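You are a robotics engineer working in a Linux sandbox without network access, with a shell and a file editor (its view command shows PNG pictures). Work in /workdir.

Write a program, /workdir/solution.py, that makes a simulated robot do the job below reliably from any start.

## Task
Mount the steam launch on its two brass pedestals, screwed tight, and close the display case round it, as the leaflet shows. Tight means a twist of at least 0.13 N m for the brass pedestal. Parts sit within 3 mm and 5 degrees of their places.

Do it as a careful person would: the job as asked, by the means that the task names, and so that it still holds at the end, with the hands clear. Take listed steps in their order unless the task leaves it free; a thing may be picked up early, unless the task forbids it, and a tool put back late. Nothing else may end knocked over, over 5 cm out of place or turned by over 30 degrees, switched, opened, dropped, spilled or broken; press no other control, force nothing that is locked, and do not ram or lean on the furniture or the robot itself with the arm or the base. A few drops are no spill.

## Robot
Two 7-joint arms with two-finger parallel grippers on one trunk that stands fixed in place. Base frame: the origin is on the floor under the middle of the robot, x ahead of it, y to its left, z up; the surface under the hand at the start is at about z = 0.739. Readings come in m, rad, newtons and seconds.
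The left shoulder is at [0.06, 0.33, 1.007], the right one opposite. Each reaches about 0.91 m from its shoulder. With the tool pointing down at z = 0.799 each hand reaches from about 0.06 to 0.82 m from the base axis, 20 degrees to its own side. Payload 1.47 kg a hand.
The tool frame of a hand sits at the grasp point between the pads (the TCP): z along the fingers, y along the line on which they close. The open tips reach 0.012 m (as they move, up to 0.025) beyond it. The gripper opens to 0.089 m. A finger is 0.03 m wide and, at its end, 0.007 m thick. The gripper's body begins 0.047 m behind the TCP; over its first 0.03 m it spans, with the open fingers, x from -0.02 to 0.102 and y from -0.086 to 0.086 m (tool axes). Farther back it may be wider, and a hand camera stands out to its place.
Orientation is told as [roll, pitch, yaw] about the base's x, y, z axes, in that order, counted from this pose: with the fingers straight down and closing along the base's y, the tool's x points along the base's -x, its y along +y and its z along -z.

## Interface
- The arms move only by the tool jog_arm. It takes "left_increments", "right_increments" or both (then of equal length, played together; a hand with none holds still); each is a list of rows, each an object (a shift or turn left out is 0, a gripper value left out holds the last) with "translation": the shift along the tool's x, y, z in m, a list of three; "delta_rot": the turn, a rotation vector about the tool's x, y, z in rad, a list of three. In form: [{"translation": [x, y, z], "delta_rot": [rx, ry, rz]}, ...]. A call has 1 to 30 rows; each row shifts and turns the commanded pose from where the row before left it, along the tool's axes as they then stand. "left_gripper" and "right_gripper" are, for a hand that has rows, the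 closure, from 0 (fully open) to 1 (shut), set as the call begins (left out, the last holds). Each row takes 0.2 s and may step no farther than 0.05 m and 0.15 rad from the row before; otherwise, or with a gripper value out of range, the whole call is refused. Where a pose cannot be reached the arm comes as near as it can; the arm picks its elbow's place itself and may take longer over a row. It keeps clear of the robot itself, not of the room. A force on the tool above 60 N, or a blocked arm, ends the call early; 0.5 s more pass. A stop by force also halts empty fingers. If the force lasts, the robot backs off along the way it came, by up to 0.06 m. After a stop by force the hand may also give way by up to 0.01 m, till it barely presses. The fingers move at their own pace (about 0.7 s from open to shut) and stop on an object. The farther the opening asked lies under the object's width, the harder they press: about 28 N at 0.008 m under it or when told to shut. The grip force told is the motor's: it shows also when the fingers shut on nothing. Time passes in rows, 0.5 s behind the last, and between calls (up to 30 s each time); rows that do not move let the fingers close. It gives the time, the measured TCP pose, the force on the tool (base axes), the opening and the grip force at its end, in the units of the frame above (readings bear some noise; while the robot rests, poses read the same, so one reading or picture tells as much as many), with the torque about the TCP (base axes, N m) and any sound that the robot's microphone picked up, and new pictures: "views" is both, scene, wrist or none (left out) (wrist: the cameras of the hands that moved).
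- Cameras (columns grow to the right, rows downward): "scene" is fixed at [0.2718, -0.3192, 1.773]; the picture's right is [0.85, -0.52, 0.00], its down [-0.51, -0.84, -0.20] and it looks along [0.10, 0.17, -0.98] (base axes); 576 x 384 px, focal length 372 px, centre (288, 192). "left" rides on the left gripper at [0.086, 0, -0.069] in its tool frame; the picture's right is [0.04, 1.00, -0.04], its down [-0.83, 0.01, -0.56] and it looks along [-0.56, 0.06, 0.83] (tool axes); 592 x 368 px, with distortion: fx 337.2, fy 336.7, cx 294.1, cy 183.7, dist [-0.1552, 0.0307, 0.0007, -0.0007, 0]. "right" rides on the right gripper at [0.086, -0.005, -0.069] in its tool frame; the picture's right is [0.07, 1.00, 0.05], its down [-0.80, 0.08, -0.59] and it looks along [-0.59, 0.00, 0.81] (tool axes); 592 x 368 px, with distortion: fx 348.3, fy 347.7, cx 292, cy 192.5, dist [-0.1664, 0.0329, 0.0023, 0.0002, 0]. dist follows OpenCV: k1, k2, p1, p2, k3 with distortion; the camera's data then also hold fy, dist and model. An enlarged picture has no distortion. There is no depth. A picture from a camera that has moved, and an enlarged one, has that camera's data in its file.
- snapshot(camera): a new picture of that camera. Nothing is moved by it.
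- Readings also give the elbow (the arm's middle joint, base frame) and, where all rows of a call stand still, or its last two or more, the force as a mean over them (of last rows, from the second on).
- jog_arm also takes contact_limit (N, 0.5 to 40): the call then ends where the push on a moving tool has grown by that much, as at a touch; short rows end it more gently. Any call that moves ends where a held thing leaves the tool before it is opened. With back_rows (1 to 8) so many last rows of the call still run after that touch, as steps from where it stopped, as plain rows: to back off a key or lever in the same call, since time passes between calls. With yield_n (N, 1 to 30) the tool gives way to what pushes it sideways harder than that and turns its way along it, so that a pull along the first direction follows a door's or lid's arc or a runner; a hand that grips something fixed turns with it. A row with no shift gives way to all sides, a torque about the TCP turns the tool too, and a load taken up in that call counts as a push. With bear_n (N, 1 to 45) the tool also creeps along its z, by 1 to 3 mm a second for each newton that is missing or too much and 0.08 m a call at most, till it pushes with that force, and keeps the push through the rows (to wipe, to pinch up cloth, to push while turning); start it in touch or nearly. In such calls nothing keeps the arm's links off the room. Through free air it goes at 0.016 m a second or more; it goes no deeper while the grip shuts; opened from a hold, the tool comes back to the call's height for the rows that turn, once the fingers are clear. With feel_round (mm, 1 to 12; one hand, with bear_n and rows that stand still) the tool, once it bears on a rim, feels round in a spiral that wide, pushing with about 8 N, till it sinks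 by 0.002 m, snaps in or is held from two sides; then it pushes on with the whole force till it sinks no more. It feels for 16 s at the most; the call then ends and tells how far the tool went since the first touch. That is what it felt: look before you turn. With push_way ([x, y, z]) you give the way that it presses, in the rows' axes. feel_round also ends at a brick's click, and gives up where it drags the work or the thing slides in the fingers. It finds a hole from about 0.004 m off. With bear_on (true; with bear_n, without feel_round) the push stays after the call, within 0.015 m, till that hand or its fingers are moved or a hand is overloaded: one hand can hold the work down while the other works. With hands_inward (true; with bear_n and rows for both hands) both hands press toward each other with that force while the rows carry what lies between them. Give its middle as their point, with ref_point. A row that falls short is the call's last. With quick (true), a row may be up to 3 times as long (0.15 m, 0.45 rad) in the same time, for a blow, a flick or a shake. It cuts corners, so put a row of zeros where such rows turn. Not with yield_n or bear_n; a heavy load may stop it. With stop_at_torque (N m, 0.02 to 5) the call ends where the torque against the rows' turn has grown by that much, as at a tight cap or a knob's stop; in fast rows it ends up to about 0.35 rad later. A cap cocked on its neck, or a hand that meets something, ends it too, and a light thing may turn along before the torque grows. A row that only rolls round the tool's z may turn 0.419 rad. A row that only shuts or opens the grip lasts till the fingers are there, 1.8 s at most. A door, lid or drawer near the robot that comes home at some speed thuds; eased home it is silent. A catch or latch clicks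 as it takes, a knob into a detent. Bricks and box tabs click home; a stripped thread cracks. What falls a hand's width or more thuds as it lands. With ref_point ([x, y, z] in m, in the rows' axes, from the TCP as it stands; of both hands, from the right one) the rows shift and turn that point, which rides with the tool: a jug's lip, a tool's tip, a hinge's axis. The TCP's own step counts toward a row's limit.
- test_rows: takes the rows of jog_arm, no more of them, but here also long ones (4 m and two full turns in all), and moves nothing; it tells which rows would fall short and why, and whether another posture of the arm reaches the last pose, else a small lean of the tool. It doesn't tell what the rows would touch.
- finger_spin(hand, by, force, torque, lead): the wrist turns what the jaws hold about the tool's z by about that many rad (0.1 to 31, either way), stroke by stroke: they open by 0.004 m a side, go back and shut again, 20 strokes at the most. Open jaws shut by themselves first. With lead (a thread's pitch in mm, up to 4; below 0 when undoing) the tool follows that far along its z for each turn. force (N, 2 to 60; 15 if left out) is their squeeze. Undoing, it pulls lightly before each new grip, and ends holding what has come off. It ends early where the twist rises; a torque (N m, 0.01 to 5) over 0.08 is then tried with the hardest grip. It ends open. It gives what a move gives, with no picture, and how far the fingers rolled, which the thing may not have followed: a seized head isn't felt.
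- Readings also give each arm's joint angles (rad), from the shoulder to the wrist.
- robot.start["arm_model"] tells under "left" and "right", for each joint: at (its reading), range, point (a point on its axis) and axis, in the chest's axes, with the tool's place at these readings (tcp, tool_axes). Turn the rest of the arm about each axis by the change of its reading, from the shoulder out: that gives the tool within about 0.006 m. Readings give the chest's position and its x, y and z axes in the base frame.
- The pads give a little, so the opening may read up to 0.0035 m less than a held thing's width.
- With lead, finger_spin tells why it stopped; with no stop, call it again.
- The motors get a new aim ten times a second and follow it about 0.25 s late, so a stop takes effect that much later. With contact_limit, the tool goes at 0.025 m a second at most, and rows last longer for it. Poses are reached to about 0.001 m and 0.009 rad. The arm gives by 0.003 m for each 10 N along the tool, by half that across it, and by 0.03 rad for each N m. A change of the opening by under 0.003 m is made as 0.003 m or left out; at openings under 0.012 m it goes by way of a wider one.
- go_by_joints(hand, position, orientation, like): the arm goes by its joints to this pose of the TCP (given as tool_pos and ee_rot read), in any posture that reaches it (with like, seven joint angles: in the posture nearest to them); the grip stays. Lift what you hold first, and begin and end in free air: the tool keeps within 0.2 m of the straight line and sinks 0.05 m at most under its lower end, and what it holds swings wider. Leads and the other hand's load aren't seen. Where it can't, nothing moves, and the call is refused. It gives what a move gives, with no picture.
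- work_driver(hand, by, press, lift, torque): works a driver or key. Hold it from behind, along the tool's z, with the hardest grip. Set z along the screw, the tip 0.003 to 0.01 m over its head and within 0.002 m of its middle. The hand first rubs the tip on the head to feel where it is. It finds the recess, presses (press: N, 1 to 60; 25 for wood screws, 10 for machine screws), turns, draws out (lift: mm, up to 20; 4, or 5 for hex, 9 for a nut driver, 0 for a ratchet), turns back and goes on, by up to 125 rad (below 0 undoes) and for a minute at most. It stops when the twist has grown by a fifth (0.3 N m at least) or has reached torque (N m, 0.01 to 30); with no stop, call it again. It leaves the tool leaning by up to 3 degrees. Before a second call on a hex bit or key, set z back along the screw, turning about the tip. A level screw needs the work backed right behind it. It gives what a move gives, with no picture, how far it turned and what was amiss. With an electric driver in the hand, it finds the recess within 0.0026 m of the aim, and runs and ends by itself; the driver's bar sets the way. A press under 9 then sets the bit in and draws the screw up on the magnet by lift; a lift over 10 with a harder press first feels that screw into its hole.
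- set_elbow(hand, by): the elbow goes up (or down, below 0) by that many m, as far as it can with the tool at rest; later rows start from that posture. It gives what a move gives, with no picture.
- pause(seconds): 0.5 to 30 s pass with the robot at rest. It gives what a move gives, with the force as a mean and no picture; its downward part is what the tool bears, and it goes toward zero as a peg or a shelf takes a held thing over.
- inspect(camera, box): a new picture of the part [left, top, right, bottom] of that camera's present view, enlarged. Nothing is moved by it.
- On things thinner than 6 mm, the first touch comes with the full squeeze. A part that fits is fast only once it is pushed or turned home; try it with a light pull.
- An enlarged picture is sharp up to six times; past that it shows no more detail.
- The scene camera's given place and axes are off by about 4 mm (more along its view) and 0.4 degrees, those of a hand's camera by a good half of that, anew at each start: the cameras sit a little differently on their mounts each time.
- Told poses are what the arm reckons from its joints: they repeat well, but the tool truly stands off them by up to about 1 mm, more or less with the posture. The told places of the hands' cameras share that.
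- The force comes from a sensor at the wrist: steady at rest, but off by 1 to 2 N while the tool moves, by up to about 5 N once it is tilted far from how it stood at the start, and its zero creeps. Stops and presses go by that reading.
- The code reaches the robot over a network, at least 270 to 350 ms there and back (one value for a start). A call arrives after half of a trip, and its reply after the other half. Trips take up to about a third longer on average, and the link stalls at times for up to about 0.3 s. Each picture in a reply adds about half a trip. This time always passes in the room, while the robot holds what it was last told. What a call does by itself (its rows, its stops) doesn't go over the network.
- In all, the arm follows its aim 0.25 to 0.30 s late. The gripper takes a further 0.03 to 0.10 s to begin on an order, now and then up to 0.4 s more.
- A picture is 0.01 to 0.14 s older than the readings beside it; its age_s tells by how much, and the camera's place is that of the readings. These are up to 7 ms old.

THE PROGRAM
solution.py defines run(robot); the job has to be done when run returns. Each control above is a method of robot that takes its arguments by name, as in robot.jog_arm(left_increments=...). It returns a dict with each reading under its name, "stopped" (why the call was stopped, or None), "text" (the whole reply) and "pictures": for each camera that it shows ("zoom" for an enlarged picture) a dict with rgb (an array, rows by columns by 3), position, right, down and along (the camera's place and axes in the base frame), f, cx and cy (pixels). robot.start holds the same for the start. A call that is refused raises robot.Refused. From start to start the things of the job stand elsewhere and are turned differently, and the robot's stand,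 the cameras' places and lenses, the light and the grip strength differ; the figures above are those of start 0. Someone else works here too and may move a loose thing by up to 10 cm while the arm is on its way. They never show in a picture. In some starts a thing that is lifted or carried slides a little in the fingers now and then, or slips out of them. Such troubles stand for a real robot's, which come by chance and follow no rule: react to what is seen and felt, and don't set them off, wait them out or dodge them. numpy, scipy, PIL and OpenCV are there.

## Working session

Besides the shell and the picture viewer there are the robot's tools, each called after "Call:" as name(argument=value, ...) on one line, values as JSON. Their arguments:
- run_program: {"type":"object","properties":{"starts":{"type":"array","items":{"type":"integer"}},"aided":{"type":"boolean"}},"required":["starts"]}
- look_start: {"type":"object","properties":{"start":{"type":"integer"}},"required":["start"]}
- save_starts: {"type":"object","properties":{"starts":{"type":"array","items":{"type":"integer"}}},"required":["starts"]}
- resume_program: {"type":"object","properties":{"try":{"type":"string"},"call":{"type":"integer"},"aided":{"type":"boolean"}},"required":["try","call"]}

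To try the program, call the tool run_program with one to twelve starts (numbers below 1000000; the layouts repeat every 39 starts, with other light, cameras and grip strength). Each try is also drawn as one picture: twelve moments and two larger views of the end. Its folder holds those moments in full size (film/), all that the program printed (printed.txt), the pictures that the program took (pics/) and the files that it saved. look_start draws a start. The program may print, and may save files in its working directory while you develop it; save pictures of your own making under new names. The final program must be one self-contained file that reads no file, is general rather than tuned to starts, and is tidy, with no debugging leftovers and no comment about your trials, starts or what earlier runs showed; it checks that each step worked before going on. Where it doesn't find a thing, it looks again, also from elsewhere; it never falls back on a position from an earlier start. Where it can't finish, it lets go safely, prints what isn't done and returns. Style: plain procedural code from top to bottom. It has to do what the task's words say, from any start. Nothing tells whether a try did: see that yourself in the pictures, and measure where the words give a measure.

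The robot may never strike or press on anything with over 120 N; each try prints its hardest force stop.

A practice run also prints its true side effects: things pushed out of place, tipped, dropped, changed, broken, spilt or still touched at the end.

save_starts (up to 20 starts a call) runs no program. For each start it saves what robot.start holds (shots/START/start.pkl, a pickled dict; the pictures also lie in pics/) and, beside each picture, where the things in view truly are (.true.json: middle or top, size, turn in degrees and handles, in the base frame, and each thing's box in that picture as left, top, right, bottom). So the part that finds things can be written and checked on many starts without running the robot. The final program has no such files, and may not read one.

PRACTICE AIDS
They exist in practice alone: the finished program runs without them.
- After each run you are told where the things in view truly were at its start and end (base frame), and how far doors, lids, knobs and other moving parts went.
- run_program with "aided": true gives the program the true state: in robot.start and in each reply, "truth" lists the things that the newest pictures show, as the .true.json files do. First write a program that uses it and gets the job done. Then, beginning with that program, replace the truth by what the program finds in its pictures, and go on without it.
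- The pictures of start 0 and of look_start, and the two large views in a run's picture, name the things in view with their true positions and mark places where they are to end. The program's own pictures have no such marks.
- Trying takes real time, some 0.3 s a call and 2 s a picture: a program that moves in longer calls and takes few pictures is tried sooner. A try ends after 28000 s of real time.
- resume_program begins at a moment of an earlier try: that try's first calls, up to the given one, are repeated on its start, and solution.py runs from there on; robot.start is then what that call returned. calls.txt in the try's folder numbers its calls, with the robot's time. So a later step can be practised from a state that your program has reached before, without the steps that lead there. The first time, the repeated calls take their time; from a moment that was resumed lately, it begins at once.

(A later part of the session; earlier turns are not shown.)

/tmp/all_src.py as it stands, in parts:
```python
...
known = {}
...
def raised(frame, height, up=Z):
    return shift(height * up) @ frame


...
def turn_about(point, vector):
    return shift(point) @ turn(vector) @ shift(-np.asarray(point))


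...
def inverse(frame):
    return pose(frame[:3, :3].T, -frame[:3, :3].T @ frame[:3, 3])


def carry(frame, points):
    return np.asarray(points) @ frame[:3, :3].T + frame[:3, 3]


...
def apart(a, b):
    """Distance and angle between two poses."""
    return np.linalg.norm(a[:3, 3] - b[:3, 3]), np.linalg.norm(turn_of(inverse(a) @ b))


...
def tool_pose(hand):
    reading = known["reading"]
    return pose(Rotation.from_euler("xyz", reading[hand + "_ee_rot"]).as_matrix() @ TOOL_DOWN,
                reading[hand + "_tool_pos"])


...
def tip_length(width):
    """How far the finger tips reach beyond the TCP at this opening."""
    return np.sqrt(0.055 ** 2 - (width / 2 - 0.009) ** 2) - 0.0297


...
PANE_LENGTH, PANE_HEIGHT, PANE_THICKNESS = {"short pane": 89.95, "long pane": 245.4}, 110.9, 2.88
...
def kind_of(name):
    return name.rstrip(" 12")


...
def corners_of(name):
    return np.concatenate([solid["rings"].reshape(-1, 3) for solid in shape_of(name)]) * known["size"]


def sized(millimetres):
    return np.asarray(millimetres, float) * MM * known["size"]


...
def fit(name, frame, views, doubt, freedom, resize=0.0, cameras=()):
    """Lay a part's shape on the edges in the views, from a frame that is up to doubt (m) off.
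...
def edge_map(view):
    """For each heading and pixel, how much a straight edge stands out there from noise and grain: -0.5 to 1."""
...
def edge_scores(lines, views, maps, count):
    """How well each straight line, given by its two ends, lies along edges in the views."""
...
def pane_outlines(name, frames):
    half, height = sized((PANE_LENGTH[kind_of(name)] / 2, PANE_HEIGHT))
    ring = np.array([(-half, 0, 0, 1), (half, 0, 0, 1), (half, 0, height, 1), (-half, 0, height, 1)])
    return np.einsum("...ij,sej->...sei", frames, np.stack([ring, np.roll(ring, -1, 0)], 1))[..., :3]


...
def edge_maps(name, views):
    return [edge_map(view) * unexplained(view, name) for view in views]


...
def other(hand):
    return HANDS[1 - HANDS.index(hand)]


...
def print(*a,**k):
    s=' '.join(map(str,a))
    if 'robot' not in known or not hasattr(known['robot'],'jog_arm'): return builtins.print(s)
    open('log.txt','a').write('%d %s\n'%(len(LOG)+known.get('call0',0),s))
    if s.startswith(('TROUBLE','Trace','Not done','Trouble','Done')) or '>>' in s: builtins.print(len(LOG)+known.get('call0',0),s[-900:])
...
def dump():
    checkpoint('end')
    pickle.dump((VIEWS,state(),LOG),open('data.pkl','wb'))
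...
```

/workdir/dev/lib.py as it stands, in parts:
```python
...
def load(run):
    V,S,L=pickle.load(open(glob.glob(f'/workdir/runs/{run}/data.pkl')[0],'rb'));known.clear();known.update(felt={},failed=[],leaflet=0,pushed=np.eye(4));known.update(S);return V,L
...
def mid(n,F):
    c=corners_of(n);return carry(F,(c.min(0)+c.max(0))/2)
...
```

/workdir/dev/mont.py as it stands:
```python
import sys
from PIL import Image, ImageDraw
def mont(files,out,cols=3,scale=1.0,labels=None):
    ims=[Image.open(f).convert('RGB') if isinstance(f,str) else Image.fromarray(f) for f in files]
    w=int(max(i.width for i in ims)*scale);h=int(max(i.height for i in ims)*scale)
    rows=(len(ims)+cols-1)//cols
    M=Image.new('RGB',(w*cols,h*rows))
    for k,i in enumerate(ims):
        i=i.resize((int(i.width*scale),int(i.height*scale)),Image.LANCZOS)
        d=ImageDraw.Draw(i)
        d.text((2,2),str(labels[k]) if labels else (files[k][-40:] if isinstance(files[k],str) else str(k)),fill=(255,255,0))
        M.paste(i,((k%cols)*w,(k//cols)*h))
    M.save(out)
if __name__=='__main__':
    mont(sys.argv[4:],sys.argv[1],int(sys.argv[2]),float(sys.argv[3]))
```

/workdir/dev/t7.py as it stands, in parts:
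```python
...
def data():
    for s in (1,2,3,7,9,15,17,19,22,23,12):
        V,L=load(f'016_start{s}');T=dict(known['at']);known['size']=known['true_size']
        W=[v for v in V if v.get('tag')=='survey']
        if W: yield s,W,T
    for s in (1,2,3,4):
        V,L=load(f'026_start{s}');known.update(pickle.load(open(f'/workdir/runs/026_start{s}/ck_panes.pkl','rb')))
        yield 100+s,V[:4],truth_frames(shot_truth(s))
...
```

```bash
cd /workdir/dev; cat src/55_glass.py; grep -n "def pane_grips" -A32 src/65_grips.py
```

```text
# ---------------------------------------------------------------- finding glass by its outline

HEADINGS = 18


def unexplained(view, name):
    """How much each pixel counts: not at all on the fingers or on other things' edges, and less beyond the board."""
    marked = np.zeros(view["rgb"].shape[:2], np.uint8)
    for shape, frame in things_but(name, view=view):
        points, directions = visible_edges(view, shape, frame, [])[:2]
        dashes = project(view, place(frame, np.stack([points - 0.004 * directions, points + 0.004 * directions], 1)))
        cv2.polylines(marked, dashes.round().astype(np.int32), False, 1, 4)
    rim = np.linspace([(-170, y, 0) for y in range(-400, 401, 40)], [(200, y, 0) for y in range(-400, 401, 40)], 10)
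    over_board = cover(view, spot(known["at"]["board"], rim.reshape(-1, 3)))
    return np.float32(unobstructed(view) * (marked == 0) * (0.4 + 0.6 * over_board))


def edge_map(view):
    """For each heading and pixel, how much a straight edge stands out there from noise and grain: -0.5 to 1."""
    if "edges" not in view:
        image = np.log(view["rgb"].astype(np.float32) + 20) @ np.float32([(1, 1, 0), (1, -1, 1), (1, 0, -1)])
        y, x = np.mgrid[-12:13, -12:13]
        layers = []
        for angle in np.arange(HEADINGS) * np.pi / HEADINGS:
            along, across = x * np.cos(angle) + y * np.sin(angle), y * np.cos(angle) - x * np.sin(angle)
            energy = cv2.filter2D(image, -1, across * np.exp(-0.5 * ((along / 5) ** 2 + across ** 2))) ** 2
            energy = cv2.GaussianBlur(energy, (0, 0), 1.1)
            around = cv2.GaussianBlur(np.log(energy + 0.3 * np.median(energy[::4, ::4], (0, 1)) + 1e-9), (0, 0), 7)
            layers.append(np.clip(np.log(np.sum(energy / np.exp(around), 2) / 3.2 + 1e-9), -0.5, 1))
        view["edges"] = np.float32(layers)
    return view["edges"]


def edge_scores(lines, views, maps, count):
    """How well each straight line, given by its two ends, lies along edges in the views."""
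    total = 0
    for view, edges in zip(views, maps):
        first, last = np.moveaxis(carry(inverse(eye_of(view)), lines), -2, 0)
        pixels = through_lens(view, np.linspace(first, last, count + 1, dtype=np.float32))
        layer = np.rint(heading(np.diff(pixels, axis=0).T) * HEADINGS / np.pi).astype(int) % HEADINGS
        column, row = np.rint((pixels[1:] + pixels[:-1]).T / 2).astype(int)
        total += edges.ravel()[np.ravel_multi_index((layer, row, column), edges.shape, "clip")].T
    return total.mean(0) / len(views)


def straight_edges(view, edges):
    """Pairs of rays to the ends of the longest straight edges."""
    ends, lengths = [np.zeros((2, 2))], [0]
    for layer, angle in zip(edges, np.arange(HEADINGS) * np.pi / HEADINGS):
        for outline in cv2.findContours(np.uint8(layer > 0.3), cv2.RETR_LIST, cv2.CHAIN_APPROX_NONE)[0]:
            if len(outline) > 36:
                direction, middle = cv2.fitLine(outline, cv2.DIST_HUBER, 0, 0.01, 0.01).reshape(2, 2)
                along = (outline[:, 0] - middle) @ direction
                if abs(direction @ level(angle)[:2]) > np.cos(0.7 * np.pi / HEADINGS):
                    ends.append(middle + np.outer((along.min() + 3, along.max() - 3), direction))
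                    lengths.append(np.ptp(along) * sample(layer, np.linspace(*ends[-1], 9)).mean())
    return rays(view, np.array(ends)[np.argsort(lengths)[-150:]]).reshape(-1, 2, 3)


def within_search(lines, near):
    local = lines - (*near[:2], known["at"]["board"][2, 3])
    return np.all((np.linalg.norm(local, axis=-1) < 0.27) & (local[..., 2] > -0.016), -1)


def nearness(points, near):
    return 1 / (1 + (np.linalg.norm((points - near)[..., :2], axis=-1) / 0.16) ** 4)


def lines_in_space(views, maps, near):
    """Where the straight edges of any two views meet over the table: the lines' ends."""
    sights = [(eye_of(view)[:3, 3], straight_edges(view, edges)) for view, edges in zip(views, maps)]
    lines = []
    for (eye, ends), (other_eye, other_ends) in permutations(sights, 2):
        normals = unit(np.cross(other_ends[:, 0], other_ends[:, 1]))
        depths = (normals @ (other_eye - eye)) / (ends @ normals.T + 1e-9)
        points = eye + np.einsum("nem,nek->nmek", depths, ends)
        spans = other_ends[:, 1] - other_ends[:, 0]
        along = np.einsum("nmek,mk->nme", unit(points - other_eye), spans) / (np.sum(spans ** 2, 1)[:, None] + 1e-12)
        lines.append(points[(along.max(2) > -0.3) & (along.min(2) < 0.3)])
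    lines = np.concatenate(lines)
    return lines[within_search(lines, near)]


def pane_outlines(name, frames):
    half, height = sized((PANE_LENGTH[kind_of(name)] / 2, PANE_HEIGHT))
    ring = np.array([(-half, 0, 0, 1), (half, 0, 0, 1), (half, 0, height, 1), (-half, 0, height, 1)])
    return np.einsum("...ij,sej->...sei", frames, np.stack([ring, np.roll(ring, -1, 0)], 1))[..., :3]


def panes_along(name, lines):
    """For each line, a frame by chance in which one of the pane's edges lies along it."""
    along = unit(lines[:, 1] - lines[:, 0])
    inward = unit(np.cross(along, CHANCE.normal(size=along.shape)))
    is_side = CHANCE.random((len(lines), 1)) < 0.4
    sides = sized((PANE_LENGTH[kind_of(name)], PANE_HEIGHT))
    length, breadth = np.where(is_side, sides[::-1], sides).T[..., None]
    play = np.abs(length - np.linalg.norm(lines[:, 1] - lines[:, 0], axis=1, keepdims=True))
    middle = lines.mean(1) + along * play * CHANCE.uniform(-0.5, 0.5, play.shape) + inward * breadth / 2
    x, z = np.where(is_side, inward, along), np.where(is_side, along, inward)
    return pose(np.stack([x, np.cross(z, x), z], 2), middle - z * sides[1] / 2)


def flipped(frame):
    return frame @ turn_about(sized(PANE_HEIGHT / 2) * Z, np.pi * X)


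def outline_scores(name, frames, views, maps, near, count):
    outlines = pane_outlines(name, frames)
    scores = np.mean(edge_scores(outlines, views, maps, count) + within_search(outlines, near) - 1, -1)
    return scores * nearness(outlines.mean((-3, -2)), near)


def settle_outlines(name, frames, views, maps, near):
    """Shake groups of frames into the few in which the pane's outline lies best on the edges."""
    half, middle = sized(PANE_LENGTH[kind_of(name)] / 2), shift(sized(PANE_HEIGHT / 2) * Z)
    stride = 0.004 / np.array([1, 1, 1, 0.06, half, half])
    for count, kept, brood in ((5, 300, 40), (5, 150, 60), (6, 80, 60), (8, 50, 60), (10, 30, 60), (12, 20, 60),
                               (16, 12, 60), (20, 4, 1)):
        scores = np.concatenate([outline_scores(name, some, views, maps, near, count) for some in batches(frames)])
        best = frames[np.arange(len(frames)), scores.argmax(1)][np.argsort(-scores.max(1))[:2500]]
        marks = np.c_[(best @ middle)[:, :3, 3], 0.03 * np.abs(best[:, :3, 0])]
        best = best[~np.tril(cdist(marks, marks) < 0.005, -1).any(1)][:kept]
        steps = CHANCE.normal(size=(len(best), brood, 6)) * stride * np.linspace(0, 1, brood)[:, None]
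        frames, stride = best[:, None] @ middle @ nudge(steps) @ inverse(middle), 0.8 * stride
    return [frame if frame[2, 2] > 0 else flipped(frame) for frame in best]


def lying_flat(middles, yaws):
    """For each middle and each yaw, the frame of a pane that lies on its face."""
    lying = turn(np.pi / 2 * X) @ shift(-sized(PANE_HEIGHT / 2) * Z)
    return shift(middles)[:, None] @ np.array([turn(yaw * Z) @ lying for yaw in yaws])


def bedded(name, frame):
    """A pane that seems to lie nearly flat on the felt lies quite flat."""
    corners, height = pane_outlines(name, frame)[:, 0], known["at"]["board"][2, 3] + sized(PANE_THICKNESS / 2)
    if np.abs(corners[:, 2] - height).max() > 0.005:
        return frame
    return lying_flat([(*corners.mean(0)[:2], height)], [heading(frame[:3, 0])])[0, 0]


def seeds_about(name, frame):
    spread = (0.008, 0.006, 0.003, 0.05, 0.01, 10 / PANE_LENGTH[kind_of(name)])
    return frame @ nudge(CHANCE.normal(size=(60, 100, 6)) * spread * np.sign(np.arange(100))[:, None])


def seeds_on_lines(name, views, maps, near):
    lines = np.concatenate([lines_in_space(views, maps, near), pane_outlines(name, known["at"][name])])
    lengths = np.minimum(np.linalg.norm(lines[:, 1] - lines[:, 0], axis=1), 0.07)
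    scores = edge_scores(lines, views, maps, 12) * lengths ** 0.4 * nearness(lines.mean(1), near)
    return panes_along(name, np.repeat(lines[np.argsort(-scores)[:300]], 200, 0)).reshape(-1, 40, 4, 4)


def seeds_on_felt(name):
    spots = spot(known["at"]["board"], [(x, y, 1.5) for x in range(-156, 157, 3) for y in range(-369, 370, 3)])
    return lying_flat(spots[distance_to(spots + 0.003 * Z, clutter(name)) > 0.035], np.arange(0, np.pi, 0.06))


def edge_maps(name, views):
    return [edge_map(view) * unexplained(view, name) for view in views]


def hunt_pane(name, views, near, *seeds):
    """The pane's likeliest frame that the seeds lead to, its share of edges seen, and how much they stand out."""
    maps = edge_maps(name, views)
    frames = [frame for groups in seeds for frame in settle_outlines(name, groups, views, maps, near)]
    fits = [fit(name, frame, views, 0.0015, LOOSE) for frame in (seeds[0][0, 0], *frames)]
    fits = [(frame, seen, edge_scores(pane_outlines(name, frame), views, maps, 20).mean()) for frame, seen in fits]
    known["scores"] = [(round(float(s), 2), round(float(e), 2)) for f, s, e in fits]  # DEV
    return max(fits, key=lambda found: sum(found[1:]))


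86:def pane_grips(name):
87-    """On the top edge of a standing pane. A fallen one is taken by any edge, with a finger scooping under it."""
88-    half, height = sized((PANE_LENGTH[kind_of(name)] / 2, PANE_HEIGHT))
89-    edges = [(height * Z + share * half * X, Z) for share in (0, -0.3, 0.3, -0.6, 0.6)]
90-    if known["at"][name][2, 2] > 0.99:
91-        return [grip for edge, lean, depth in product(edges, np.linspace(-0.8, 0.8, 9), (0.028, 0.019, 0.012))
92-                for grip in edge_grips(*edge, lean, depth, 0.112 / depth - 4)]
93-    edges += [(height * Z + side * (half - 0.01) * X, Z) for side in (-1, 1)]
94-    edges += [(share * height * Z + side * half * X, side * X) for side in (-1, 1) for share in (0.6, 0.85)]
95-    grips = []
96-    for (point, outward), flip, lean, depth, scoop in product(edges, (np.eye(4), flipped(np.eye(4))),
97-                                                              np.linspace(-0.8, 0.8, 5), (0.025, 0.015, 0.009),
98-                                                              (0, 0.25, 0.5, 0.7, 0.9)):
99-        upper = np.copysign(1, (known["at"][name] @ flip)[2, 1]) * Y
100-        wedge = round((depth * np.cos(lean) + 0.012 * abs(lean)) * np.tan(scoop) / 0.004) * 0.004
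101-        tilt = flip @ turn_about(point, scoop * np.cross(outward, upper)) @ shift((wedge / 2 + 0.007 * scoop) * upper)
102-        grips += [dict(grip, tool=tilt @ grip["tool"], wedge=wedge + 0.004 * scoop, open=grip["open"] + wedge)
103-                  for grip in edge_grips(point, outward, lean, depth, 2.5 * scoop + 0.025 / depth - 1)]
104-    return grips
105-
106-
107-def knob_grips():
108-    grips = []
109-    for yaw in np.arange(12) * np.pi / 12:
110-        for lean in (0, -0.25, 0.25, -0.5, 0.5):
111-            along = np.sin(lean) * level(yaw) - np.cos(lean) * Z
112-            grips += both_ways(sized(26.2) * Z + (0.009 - 0.005 * abs(lean)) * along, along, level(yaw + np.pi / 2),
113-                               sized(2 * KNOB_RADIUS), 0.014, 1.5 * abs(lean) + 0.3 * abs(np.cos(yaw)))
114-    return grips
115-
116-
117-def way_out(frame, grip):
118-    """The direction from which the fingers come to a part: from above, as far as the gripped faces allow."""
```

```bash
cd /workdir/runs; grep -H "passed its limit" */log.txt */printed.txt 2>/dev/null | sed 's/(the readings.*//' | cut -c1-170 | sort -u | tail -30; ls -d 04[4-9]* 05* | wc -l; du -sh /workdir/runs; df -h /workdir | tail -1; free -m
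```

```text
026_start3/log.txt:2208    [2208] stop: stopped in row 15 (left hand): the force on the tool passed its limit at 72 N 
051_start141/log.txt:130    [130] stop: stopped in row 2 (right hand): the force on the tool passed its limit at 60 N 
61
28G	/workdir/runs
/dev/vda        252G   30G   52G  37% /
               total        used        free      shared  buff/cache   available
Mem:            3983         405        2663          13        1158        3578
Swap:              0           0           0
```

```bash
cd /workdir/dev; cat r; cat > ih_collect.py <<'E'
from lib import *
import re,sys
out=[]
for run in sorted(glob.glob('/workdir/runs/0[3-5][0-9]_*/data.pkl'))[::-1][int(sys.argv[1])::2]:
    run=run.split('/')[-2]
    if int(run[:3])<42: continue
    lines=[l for l in open(f'/workdir/runs/{run}/log.txt') if re.search('in hand (short|long)',l)]
    if not lines: continue
    V,L=load(run)
    c0=known.get('call0',0)
    for l in lines:
        c=int(l.split()[0])-c0; name=re.search('in hand (\w+ pane \d)',l).group(1)
        vs=[v for v in V if v['call']==c]
        if not vs: continue
        v=vs[0]; hand=other(v['camera'])
        rd={}
        for x in L[max(0,c-12):c]: rd.update(x[2])
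        if 'truth' not in rd: continue
        v.pop('edges',None)
        out.append(dict(run=run,call=c+c0,name=name,view=v,hand=hand,reading=rd,line=l,state={k:known[k] for k in ('fix','size','mount','pushed','leaflet')}))
    print(run,len(out),flush=True)
pickle.dump(out,open('/tmp/ih%s.pkl'%sys.argv[1],'wb'))
E
(python3 ih_collect.py 0 | tail -1) & (python3 ih_collect.py 1 | tail -1); wait; ls -la /tmp/ih?.pkl
```

```text
#!/bin/bash
# run a python snippet from stdin with lib loaded
cd /workdir/dev; (echo "exec(open('/workdir/dev/lib.py').read())"; cat) > /workdir/dev/_snip$$.py; python3 /workdir/dev/_snip$$.py "$@"; rm /workdir/dev/_snip$$.py
044_start24 279
043_start28 274
-rw-r--r-- 1 agent agent 186531720 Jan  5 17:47 /tmp/ih0.pkl
-rw-r--r-- 1 agent agent 183193442 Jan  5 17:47 /tmp/ih1.pkl/workdir/dev/ih_collect.py:12: SyntaxWarning: invalid escape sequence '\w'
  c=int(l.split()[0])-c0; name=re.search('in hand (\w+ pane \d)',l).group(1)
/workdir/dev/ih_collect.py:12: SyntaxWarning: invalid escape sequence '\w'
  c=int(l.split()[0])-c0; name=re.search('in hand (\w+ pane \d)',l).group(1)
```

```bash
cd /workdir/dev; cat > ih_eval.py <<'E'
from lib import *
import sys,time
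C=pickle.load(open('/tmp/ih%s.pkl'%sys.argv[1],'rb'))
res=[]
for c in C:
    known.clear(); known.update(c['state'],reading=c['reading'],at=dict(c['view']['at']),held={})
    name,view=c['name'],c['view']
    before,tool=known['at'][name],tool_pose(c['hand'])
    T=[t for t in c['reading']['truth'] if t['name']==kind_of(name)]
    if not T: continue
    t=min(T,key=lambda t:np.linalg.norm(t['centre']-mid(name,before)))
    t0=time.process_time()
    maps=edge_maps(name,[view]); t1=time.process_time()
    raw=[edge_map(view)]
    stride=0.004
    swings=np.arange(0,0.4,2*stride/np.ptp(corners_of(name),axis=0).max())
    cand=[]
    for swing,drop in product(np.outer(swings,(1,-1)).ravel()[1:4],stride*np.arange(7)):
        guess=turn_about(carry(tool,0.015*Z),swing*tool[:3,1])@raised(before,-drop)
        F,s=fit(name,guess,[view],0.45*stride,(0.01,1e-5,0.01,1e-5,0.2,1e-5))
        cand.append(dict(swing=swing,drop=drop,F=F,s=s,e=edge_scores(pane_outlines(name,F),[view],maps,20),r=edge_scores(pane_outlines(name,F),[view],raw,20),err=mid(name,F)-t['centre'],mv=mid(name,F)-mid(name,before),ang=apart(before,F)[1],
             depth=sized(PANE_HEIGHT)-carry(inverse(F)@tool,tip_length(.003)*Z)[2]))
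    view.pop('edges')
    res.append(dict(run=c['run'],call=c['call'],name=name,cand=cand,true=t['centre']-mid(name,before),tilt=t.get('tilt'),line=c['line'],t=t1-t0))
pickle.dump(res,open('/tmp/ihr%s.pkl'%sys.argv[1],'wb'))
E
export OMP_NUM_THREADS=1; time (python3 ih_eval.py 0 & python3 ih_eval.py 1; wait)
```

```text
real	6m37.267s
user	12m55.634s
sys	0m0.769s
```

```bash
cd /workdir/dev; cat > ih_rule.py <<'E'
import pickle,numpy as np
R=sum([pickle.load(open('/tmp/ihr%d.pkl'%i,'rb')) for i in (0,1)],[])
print(len(R),np.mean([r['t'] for r in R]))
def pick(r,f,margin=0.02):
    best,bs=None,-9
    for c in r['cand']:
        v=f(c)
        if v>bs+margin: best,bs=c,v
    return best
E=lambda c:np.linalg.norm(c['err'])*1000
rules={'s':lambda c:c['s'],'s+e':lambda c:c['s']+c['e'].mean(),'s+r':lambda c:c['s']+c['r'].mean(),'s-mv':lambda c:c['s']-6*np.linalg.norm(c['mv']),
 's+r-mv':lambda c:c['s']+c['r'].mean()-6*np.linalg.norm(c['mv']),'s+e-mv':lambda c:c['s']+c['e'].mean()-6*np.linalg.norm(c['mv']),'s-10mv':lambda c:c['s']-10*np.linalg.norm(c['mv'])}
for k,f in rules.items():
    bad=[(r['run'][:3]+r['run'][9:],r['call'],round(E(pick(r,f))),round(float(pick(r,f)['s']),2)) for r in R if E(pick(r,f))>3]
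    print(k,len(bad),bad)
print('slid:')
for r in R:
    if np.linalg.norm(r['true'])>0.003:
        c=min(r['cand'],key=E); d=pick(r,rules['s'])
        print(r['run'],r['call'],r['name'],(r['true']*1000).round(),r['tilt'],'best err',round(E(c),1),round(c['s'],2),c['r'].mean().round(2),'depth',round(c['depth']*1000),'| picked',round(E(d),1),round(d['s'],2),d['r'].mean().round(2),'depth',round(d['depth']*1000))
S=np.array([max(c['s'] for c in r['cand'] if E(c)<2.5) for r in R if min(map(E,r['cand']))<2.5]); print(np.sort(S)[:25].round(2))
E
python3 ih_rule.py
```

```text
553 0.6272681119330912
s 24 [('051141', 400, 27, 0.65), ('051141', 403, 22, 0.44), ('051141', 410, 52, 0.59), ('051141', 413, 53, 0.39), ('051141', 421, 63, 0.26), ('051141', 493, 25, 0.68), ('051141', 496, 20, 0.46), ('051141', 503, 49, 0.59), ('051141', 506, 49, 0.42), ('051141', 515, 58, 0.28), ('051138', 331, 3, 0.86), ('051138', 403, 3, 0.89), ('048116', 370, 4, 0.78), ('051142', 498, 30, 0.36), ('051142', 503, 58, 0.72), ('051142', 538, 4, 0.77), ('050130', 340, 7, 0.8), ('050130', 405, 14, 0.56), ('050130', 407, 11, 0.67), ('050124', 456, 3, 0.77), ('050124', 463, 4, 0.8), ('050124', 469, 4, 0.8), ('050124', 476, 4, 0.8), ('047108', 375, 4, 0.81)]
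s+e 23 [('051141', 403, 22, 0.44), ('051141', 410, 52, 0.59), ('051141', 413, 53, 0.39), ('051141', 421, 66, 0.24), ('051141', 493, 25, 0.68), ('051141', 496, 20, 0.46), ('051141', 503, 49, 0.59), ('051141', 506, 55, 0.39), ('051141', 515, 58, 0.28), ('051138', 331, 3, 0.86), ('051138', 403, 3, 0.89), ('048116', 370, 4, 0.78), ('051142', 498, 30, 0.36), ('051142', 503, 58, 0.72), ('051142', 538, 33, 0.72), ('050130', 405, 14, 0.56), ('050130', 407, 10, 0.68), ('050128', 457, 4, 0.84), ('050124', 456, 4, 0.77), ('050124', 463, 4, 0.8), ('050124', 469, 8, 0.77), ('050124', 476, 4, 0.8), ('047108', 375, 4, 0.81)]
s+r 22 [('051141', 403, 22, 0.44), ('051141', 410, 52, 0.59), ('051141', 413, 54, 0.4), ('051141', 421, 48, 0.28), ('051141', 496, 20, 0.46), ('051141', 503, 49, 0.59), ('051141', 506, 55, 0.39), ('051141', 515, 58, 0.28), ('051138', 331, 3, 0.86), ('051138', 403, 3, 0.89), ('048116', 370, 4, 0.78), ('051142', 498, 35, 0.3), ('051142', 503, 58, 0.72), ('051142', 538, 5, 0.77), ('050130', 405, 14, 0.56), ('050130', 407, 10, 0.68), ('050128', 457, 4, 0.84), ('050124', 463, 4, 0.78), ('050124', 469, 4, 0.8), ('050124', 476, 4, 0.8), ('047108', 350, 3, 0.83), ('047108', 375, 4, 0.81)]
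s-mv 21 [('051141', 403, 22, 0.44), ('051141', 410, 21, 0.52), ('051141', 413, 53, 0.39), ('051141', 421, 48, 0.28), ('051141', 496, 20, 0.46), ('051141', 503, 17, 0.48), ('051141', 506, 49, 0.42), ('051141', 515, 49, 0.26), ('051138', 331, 3, 0.86), ('051138', 403, 3, 0.89), ('048116', 370, 4, 0.78), ('051142', 498, 30, 0.36), ('051142', 503, 58, 0.72), ('051142', 538, 4, 0.77), ('050130', 340, 7, 0.8), ('050130', 405, 14, 0.56), ('050130', 407, 11, 0.67), ('050124', 456, 3, 0.77), ('050124', 463, 4, 0.8), ('050124', 469, 4, 0.8), ('050124', 476, 4, 0.8)]
s+r-mv 22 [('051141', 403, 22, 0.44), ('051141', 410, 52, 0.59), ('051141', 413, 54, 0.4), ('051141', 421, 48, 0.28), ('051141', 496, 20, 0.46), ('051141', 503, 49, 0.59), ('051141', 506, 55, 0.39), ('051141', 515, 58, 0.28), ('051138', 331, 3, 0.86), ('051138', 403, 3, 0.89), ('048116', 370, 4, 0.78), ('051142', 498, 35, 0.3), ('051142', 503, 58, 0.72), ('051142', 538, 4, 0.77), ('050130', 405, 14, 0.56), ('050130', 407, 10, 0.68), ('050128', 457, 4, 0.84), ('050124', 463, 4, 0.78), ('050124', 469, 4, 0.8), ('050124', 476, 4, 0.8), ('047108', 350, 3, 0.83), ('047108', 375, 4, 0.81)]
s+e-mv 22 [('051141', 403, 22, 0.44), ('051141', 410, 21, 0.52), ('051141', 413, 53, 0.39), ('051141', 421, 48, 0.28), ('051141', 496, 20, 0.46), ('051141', 503, 17, 0.48), ('051141', 506, 55, 0.39), ('051141', 515, 49, 0.27), ('051138', 331, 3, 0.86), ('051138', 403, 3, 0.89), ('048116', 370, 4, 0.78), ('051142', 498, 30, 0.36), ('051142', 503, 58, 0.72), ('051142', 538, 4, 0.77), ('050130', 405, 14, 0.56), ('050130', 407, 11, 0.67), ('050128', 457, 4, 0.84), ('050124', 456, 4, 0.77), ('050124', 463, 4, 0.78), ('050124', 469, 4, 0.8), ('050124', 476, 4, 0.8), ('047108', 375, 4, 0.81)]
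s-10mv 21 [('051141', 403, 22, 0.44), ('051141', 410, 21, 0.52), ('051141', 413, 53, 0.39), ('051141', 421, 48, 0.28), ('051141', 496, 20, 0.46), ('051141', 503, 17, 0.48), ('051141', 506, 49, 0.42), ('051141', 515, 49, 0.26), ('051138', 331, 3, 0.86), ('051138', 403, 3, 0.89), ('048116', 370, 4, 0.78), ('051142', 498, 30, 0.36), ('051142', 503, 58, 0.72), ('051142', 538, 4, 0.77), ('050130', 340, 4, 0.75), ('050130', 405, 14, 0.56), ('050130', 407, 11, 0.67), ('050124', 456, 3, 0.77), ('050124', 463, 4, 0.8), ('050124', 469, 4, 0.8), ('050124', 476, 4, 0.8)]
slid:
051_start145 295 short pane 2 [1. 0. 3.] 0 best err 0.4 0.81 0.86 depth 31 | picked 0.4 0.81 0.86 depth 31
051_start143 431 long pane 1 [-0. -0. -5.] 0 best err 0.9 0.91 0.94 depth 23 | picked 0.9 0.91 0.94 depth 23
051_start141 362 short pane 2 [-0.  1. -4.] 0 best err 0.6 0.89 0.93 depth 24 | picked 0.6 0.89 0.93 depth 24
051_start141 403 long pane 1 [-1. -0. 27.] 0 best err 22.3 0.44 0.6 depth 2 | picked 22.3 0.44 0.6 depth 2
051_start141 410 long pane 1 [-1. -0. 28.] 0 best err 20.4 0.49 0.55 depth 5 | picked 52.2 0.59 0.64 depth -27
051_start141 413 long pane 1 [-0. -0. 52.] 1 best err 51.5 0.36 0.27 depth -27 | picked 53.2 0.39 0.39 depth -28
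051_start141 421 long pane 1 [-1. -0. 52.] 1 best err 48.1 0.28 0.32 depth -23 | picked 62.6 0.26 0.24 depth -38
051_start141 451 long pane 2 [ 0.  0. -4.] 0 best err 0.7 0.79 0.83 depth 24 | picked 0.7 0.79 0.83 depth 24
051_start141 493 long pane 1 [-0.  1. -3.] 0 best err 0.7 0.57 0.86 depth 18 | picked 25.1 0.68 0.68 depth -7
051_start141 496 long pane 1 [-1.  1. 24.] 1 best err 20.2 0.47 0.62 depth -3 | picked 20.4 0.46 0.63 depth -3
051_start141 503 long pane 1 [-1.  1. 24.] 1 best err 17.3 0.48 0.57 depth 0 | picked 49.4 0.59 0.69 depth -32
051_start141 506 long pane 1 [-1. -1. 49.] 2 best err 48.8 0.42 0.35 depth -31 | picked 48.8 0.42 0.35 depth -31
051_start141 515 long pane 1 [ 0.  0. 46.] 3 best err 48.4 0.23 0.08 depth -34 | picked 58.4 0.28 0.23 depth -43
051_start141 543 long pane 1 [ -1.  -1. -15.] 0 best err 1.0 0.79 0.92 depth 12 | picked 1.0 0.79 0.92 depth 12
051_start138 331 short pane 1 [ 1. -2. -3.] 0 best err 3.0 0.86 0.78 depth 22 | picked 3.0 0.86 0.78 depth 22
051_start138 398 long pane 1 [ 0. -2.  4.] 0 best err 2.6 0.81 0.87 depth 20 | picked 2.6 0.81 0.88 depth 20
048_start120 405 short pane 1 [-1.  0. -4.] 1 best err 0.9 0.87 0.85 depth 18 | picked 0.9 0.87 0.85 depth 18
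048_start116 367 short pane 1 [ -1.   0. -27.] 0 best err 0.7 0.84 0.86 depth 2 | picked 0.7 0.84 0.86 depth 2
048_start116 373 short pane 1 [-1.  0. -4.] 0 best err 1.0 0.79 0.8 depth 2 | picked 1.0 0.8 0.8 depth 2
048_start114 394 long pane 2 [-1.  0. -4.] 0 best err 1.0 0.91 0.94 depth 25 | picked 1.0 0.91 0.94 depth 25
045_start58 299 short pane 1 [-1. -0. -6.] 0 best err 0.8 0.84 0.91 depth 19 | picked 0.9 0.87 0.91 depth 19
045_start36 287 short pane 2 [ 1. -0. -5.] 0 best err 1.6 0.86 0.91 depth 22 | picked 1.9 0.9 0.91 depth 22
045_start36 323 long pane 1 [ 0.  0. -7.] 0 best err 1.2 0.85 0.92 depth 20 | picked 1.3 0.86 0.92 depth 20
051_start144 450 long pane 1 [  0.  -1. -23.] 0 best err 0.6 0.88 0.93 depth 3 | picked 0.6 0.89 0.93 depth 3
051_start142 498 short pane 2 [ 1.  1. 30.] 21 best err 29.9 0.37 0.17 depth 28 | picked 29.9 0.36 0.17 depth 28
051_start142 503 short pane 2 [ 0. -5. 30.] 21 best err 22.9 0.42 0.24 depth 35 | picked 57.7 0.72 0.72 depth 1
051_start142 538 short pane 2 [ 4.  1. -1.] 1 best err 3.8 0.77 0.74 depth 0 | picked 3.8 0.77 0.74 depth 0
051_start139 355 short pane 2 [ 1. -1. -6.] 1 best err 1.2 0.87 0.8 depth 19 | picked 1.2 0.87 0.8 depth 19
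050_start133 372 long pane 2 [-1.  1.  3.] 0 best err 1.5 0.8 0.96 depth 29 | picked 1.5 0.8 0.96 depth 29
050_start130 269 short pane 1 [ -1.   0. -16.] 0 best err 1.1 0.75 0.9 depth 8 | picked 1.1 0.75 0.9 depth 8
050_start130 405 long pane 1 [-1. 12.  1.] 0 best err 13.0 0.46 0.16 depth 24 | picked 14.3 0.56 0.34 depth 29
050_start130 407 long pane 1 [-1. 14.  1.] 0 best err 10.0 0.68 0.38 depth 29 | picked 10.5 0.67 0.35 depth 29
050_start130 413 long pane 1 [-0.  4.  1.] 1 best err 1.0 0.76 0.96 depth 29 | picked 1.0 0.76 0.96 depth 29
050_start124 463 long pane 1 [ 0. -3.  3.] 0 best err 3.5 0.75 0.59 depth 26 | picked 3.7 0.8 0.58 depth 26
050_start124 469 long pane 1 [-0. -2.  3.] 1 best err 3.2 0.77 0.6 depth 26 | picked 3.6 0.8 0.61 depth 26
050_start124 476 long pane 1 [-0. -2.  3.] 0 best err 3.6 0.8 0.62 depth 25 | picked 3.6 0.8 0.63 depth 25
048_start115 371 long pane 1 [ 0.  1. -4.] 0 best err 1.0 0.83 0.91 depth 26 | picked 1.0 0.83 0.91 depth 26
047_start108 378 long pane 2 [ 1. -4. -0.] 1 best err 0.5 0.82 0.84 depth 26 | picked 0.5 0.82 0.84 depth 26
043_start28 347 short pane 2 [-0. -1. -6.] 0 best err 1.1 0.83 0.88 depth 21 | picked 1.1 0.84 0.88 depth 21
[0.57 0.61 0.63 0.66 0.73 0.73 0.74 0.74 0.74 0.75 0.75 0.75 0.76 0.76
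 0.76 0.76 0.76 0.76 0.76 0.76 0.76 0.77 0.77 0.77 0.77]
```

```bash
cd /workdir/dev; cat src/10_geom.py | sed -n 1,200p; grep -n "view\[\"[a-z]*\"\] = " src/*.py; cat exp9.py
```

```text
# ---------------------------------------------------------------- geometry

def unit(v):
    v = np.asarray(v, float)
    return v / np.maximum(np.linalg.norm(v, axis=-1, keepdims=True), 1e-12)


def pose(rotation, position):
    out = np.zeros(np.shape(position)[:-1] + (4, 4))
    out[..., :3, :3], out[..., :3, 3], out[..., 3, 3] = rotation, position, 1
    return out


def shift(v):
    return pose(np.eye(3), v)


def raised(frame, height, up=Z):
    return shift(height * up) @ frame


def over(frame, other_frame, up=Z):
    return (frame - other_frame)[:3, 3] @ up


def turn(vector):
    return pose(cv2.Rodrigues(np.array(vector, float))[0], (0, 0, 0))


def turn_about(point, vector):
    return shift(point) @ turn(vector) @ shift(-np.asarray(point))


def nudge(values):
    """Poses from rows of a shift and a rotation vector."""
    values = np.array(values, float)
    rotations = Rotation.from_rotvec(values[..., 3:].reshape(-1, 3)).as_matrix()
    return pose(rotations.reshape(values.shape[:-1] + (3, 3)), values[..., :3])


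def inverse(frame):
    return pose(frame[:3, :3].T, -frame[:3, :3].T @ frame[:3, 3])


def carry(frame, points):
    return np.asarray(points) @ frame[:3, :3].T + frame[:3, 3]


def turn_of(frame):
    return Rotation.from_matrix(frame[:3, :3]).as_rotvec()


def heading(v):
    return np.arctan2(v[1], v[0])


def level(angle):
    return np.array([np.cos(angle), np.sin(angle), 0.0])


def wrap(angle):
    return (angle + np.pi) % (2 * np.pi) - np.pi


def angle_between(a, b):
    return np.arctan2(np.linalg.norm(np.cross(a, b)), np.dot(a, b))


def apart(a, b):
    """Distance and angle between two poses."""
    return np.linalg.norm(a[:3, 3] - b[:3, 3]), np.linalg.norm(turn_of(inverse(a) @ b))


def between(a, b, share):
    out = a @ turn(share * turn_of(inverse(a) @ b))
    out[:3, 3] += share * (b[:3, 3] - a[:3, 3])
    return out


src/40_camera.py:62:        view["fingers"] = [hull_planes(finger) for finger in finger_corners(view["width"])]
src/55_glass.py:32:        view["edges"] = np.float32(layers)
src/80_handle.py:148:            view["told"] = known["at"]["base"] @ inverse(base) @ view["told"]

def run(robot):
  import traceback
  global ATTEMPTS
  ATTEMPTS=TRIES
  try:
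    if RESUME: resume(robot,RESUME)
    else: wake(robot)
    if RESUME and 'ck_t' in RESUME: back_off()
    for tag,*a in [('survey',survey),('secure',secure_panes),('peds',mount_pair,'pedestal',mount_pedestal),('launch',mount_launch,'launch'),
      ('board',check_board),('shorts',mount_pair,'short pane',mount_pane),('longs',mount_pair,'long pane',mount_pane),('lid',mount_lid,'lid')]:
        if tag in known['done']: continue
        if not insist(*a): return
        known['done'].append(tag);checkpoint(tag)
        if tag==UNTIL: return
    clear_hands()
    print('Done')
  except Exception: print(traceback.format_exc())
  finally: dump()
```

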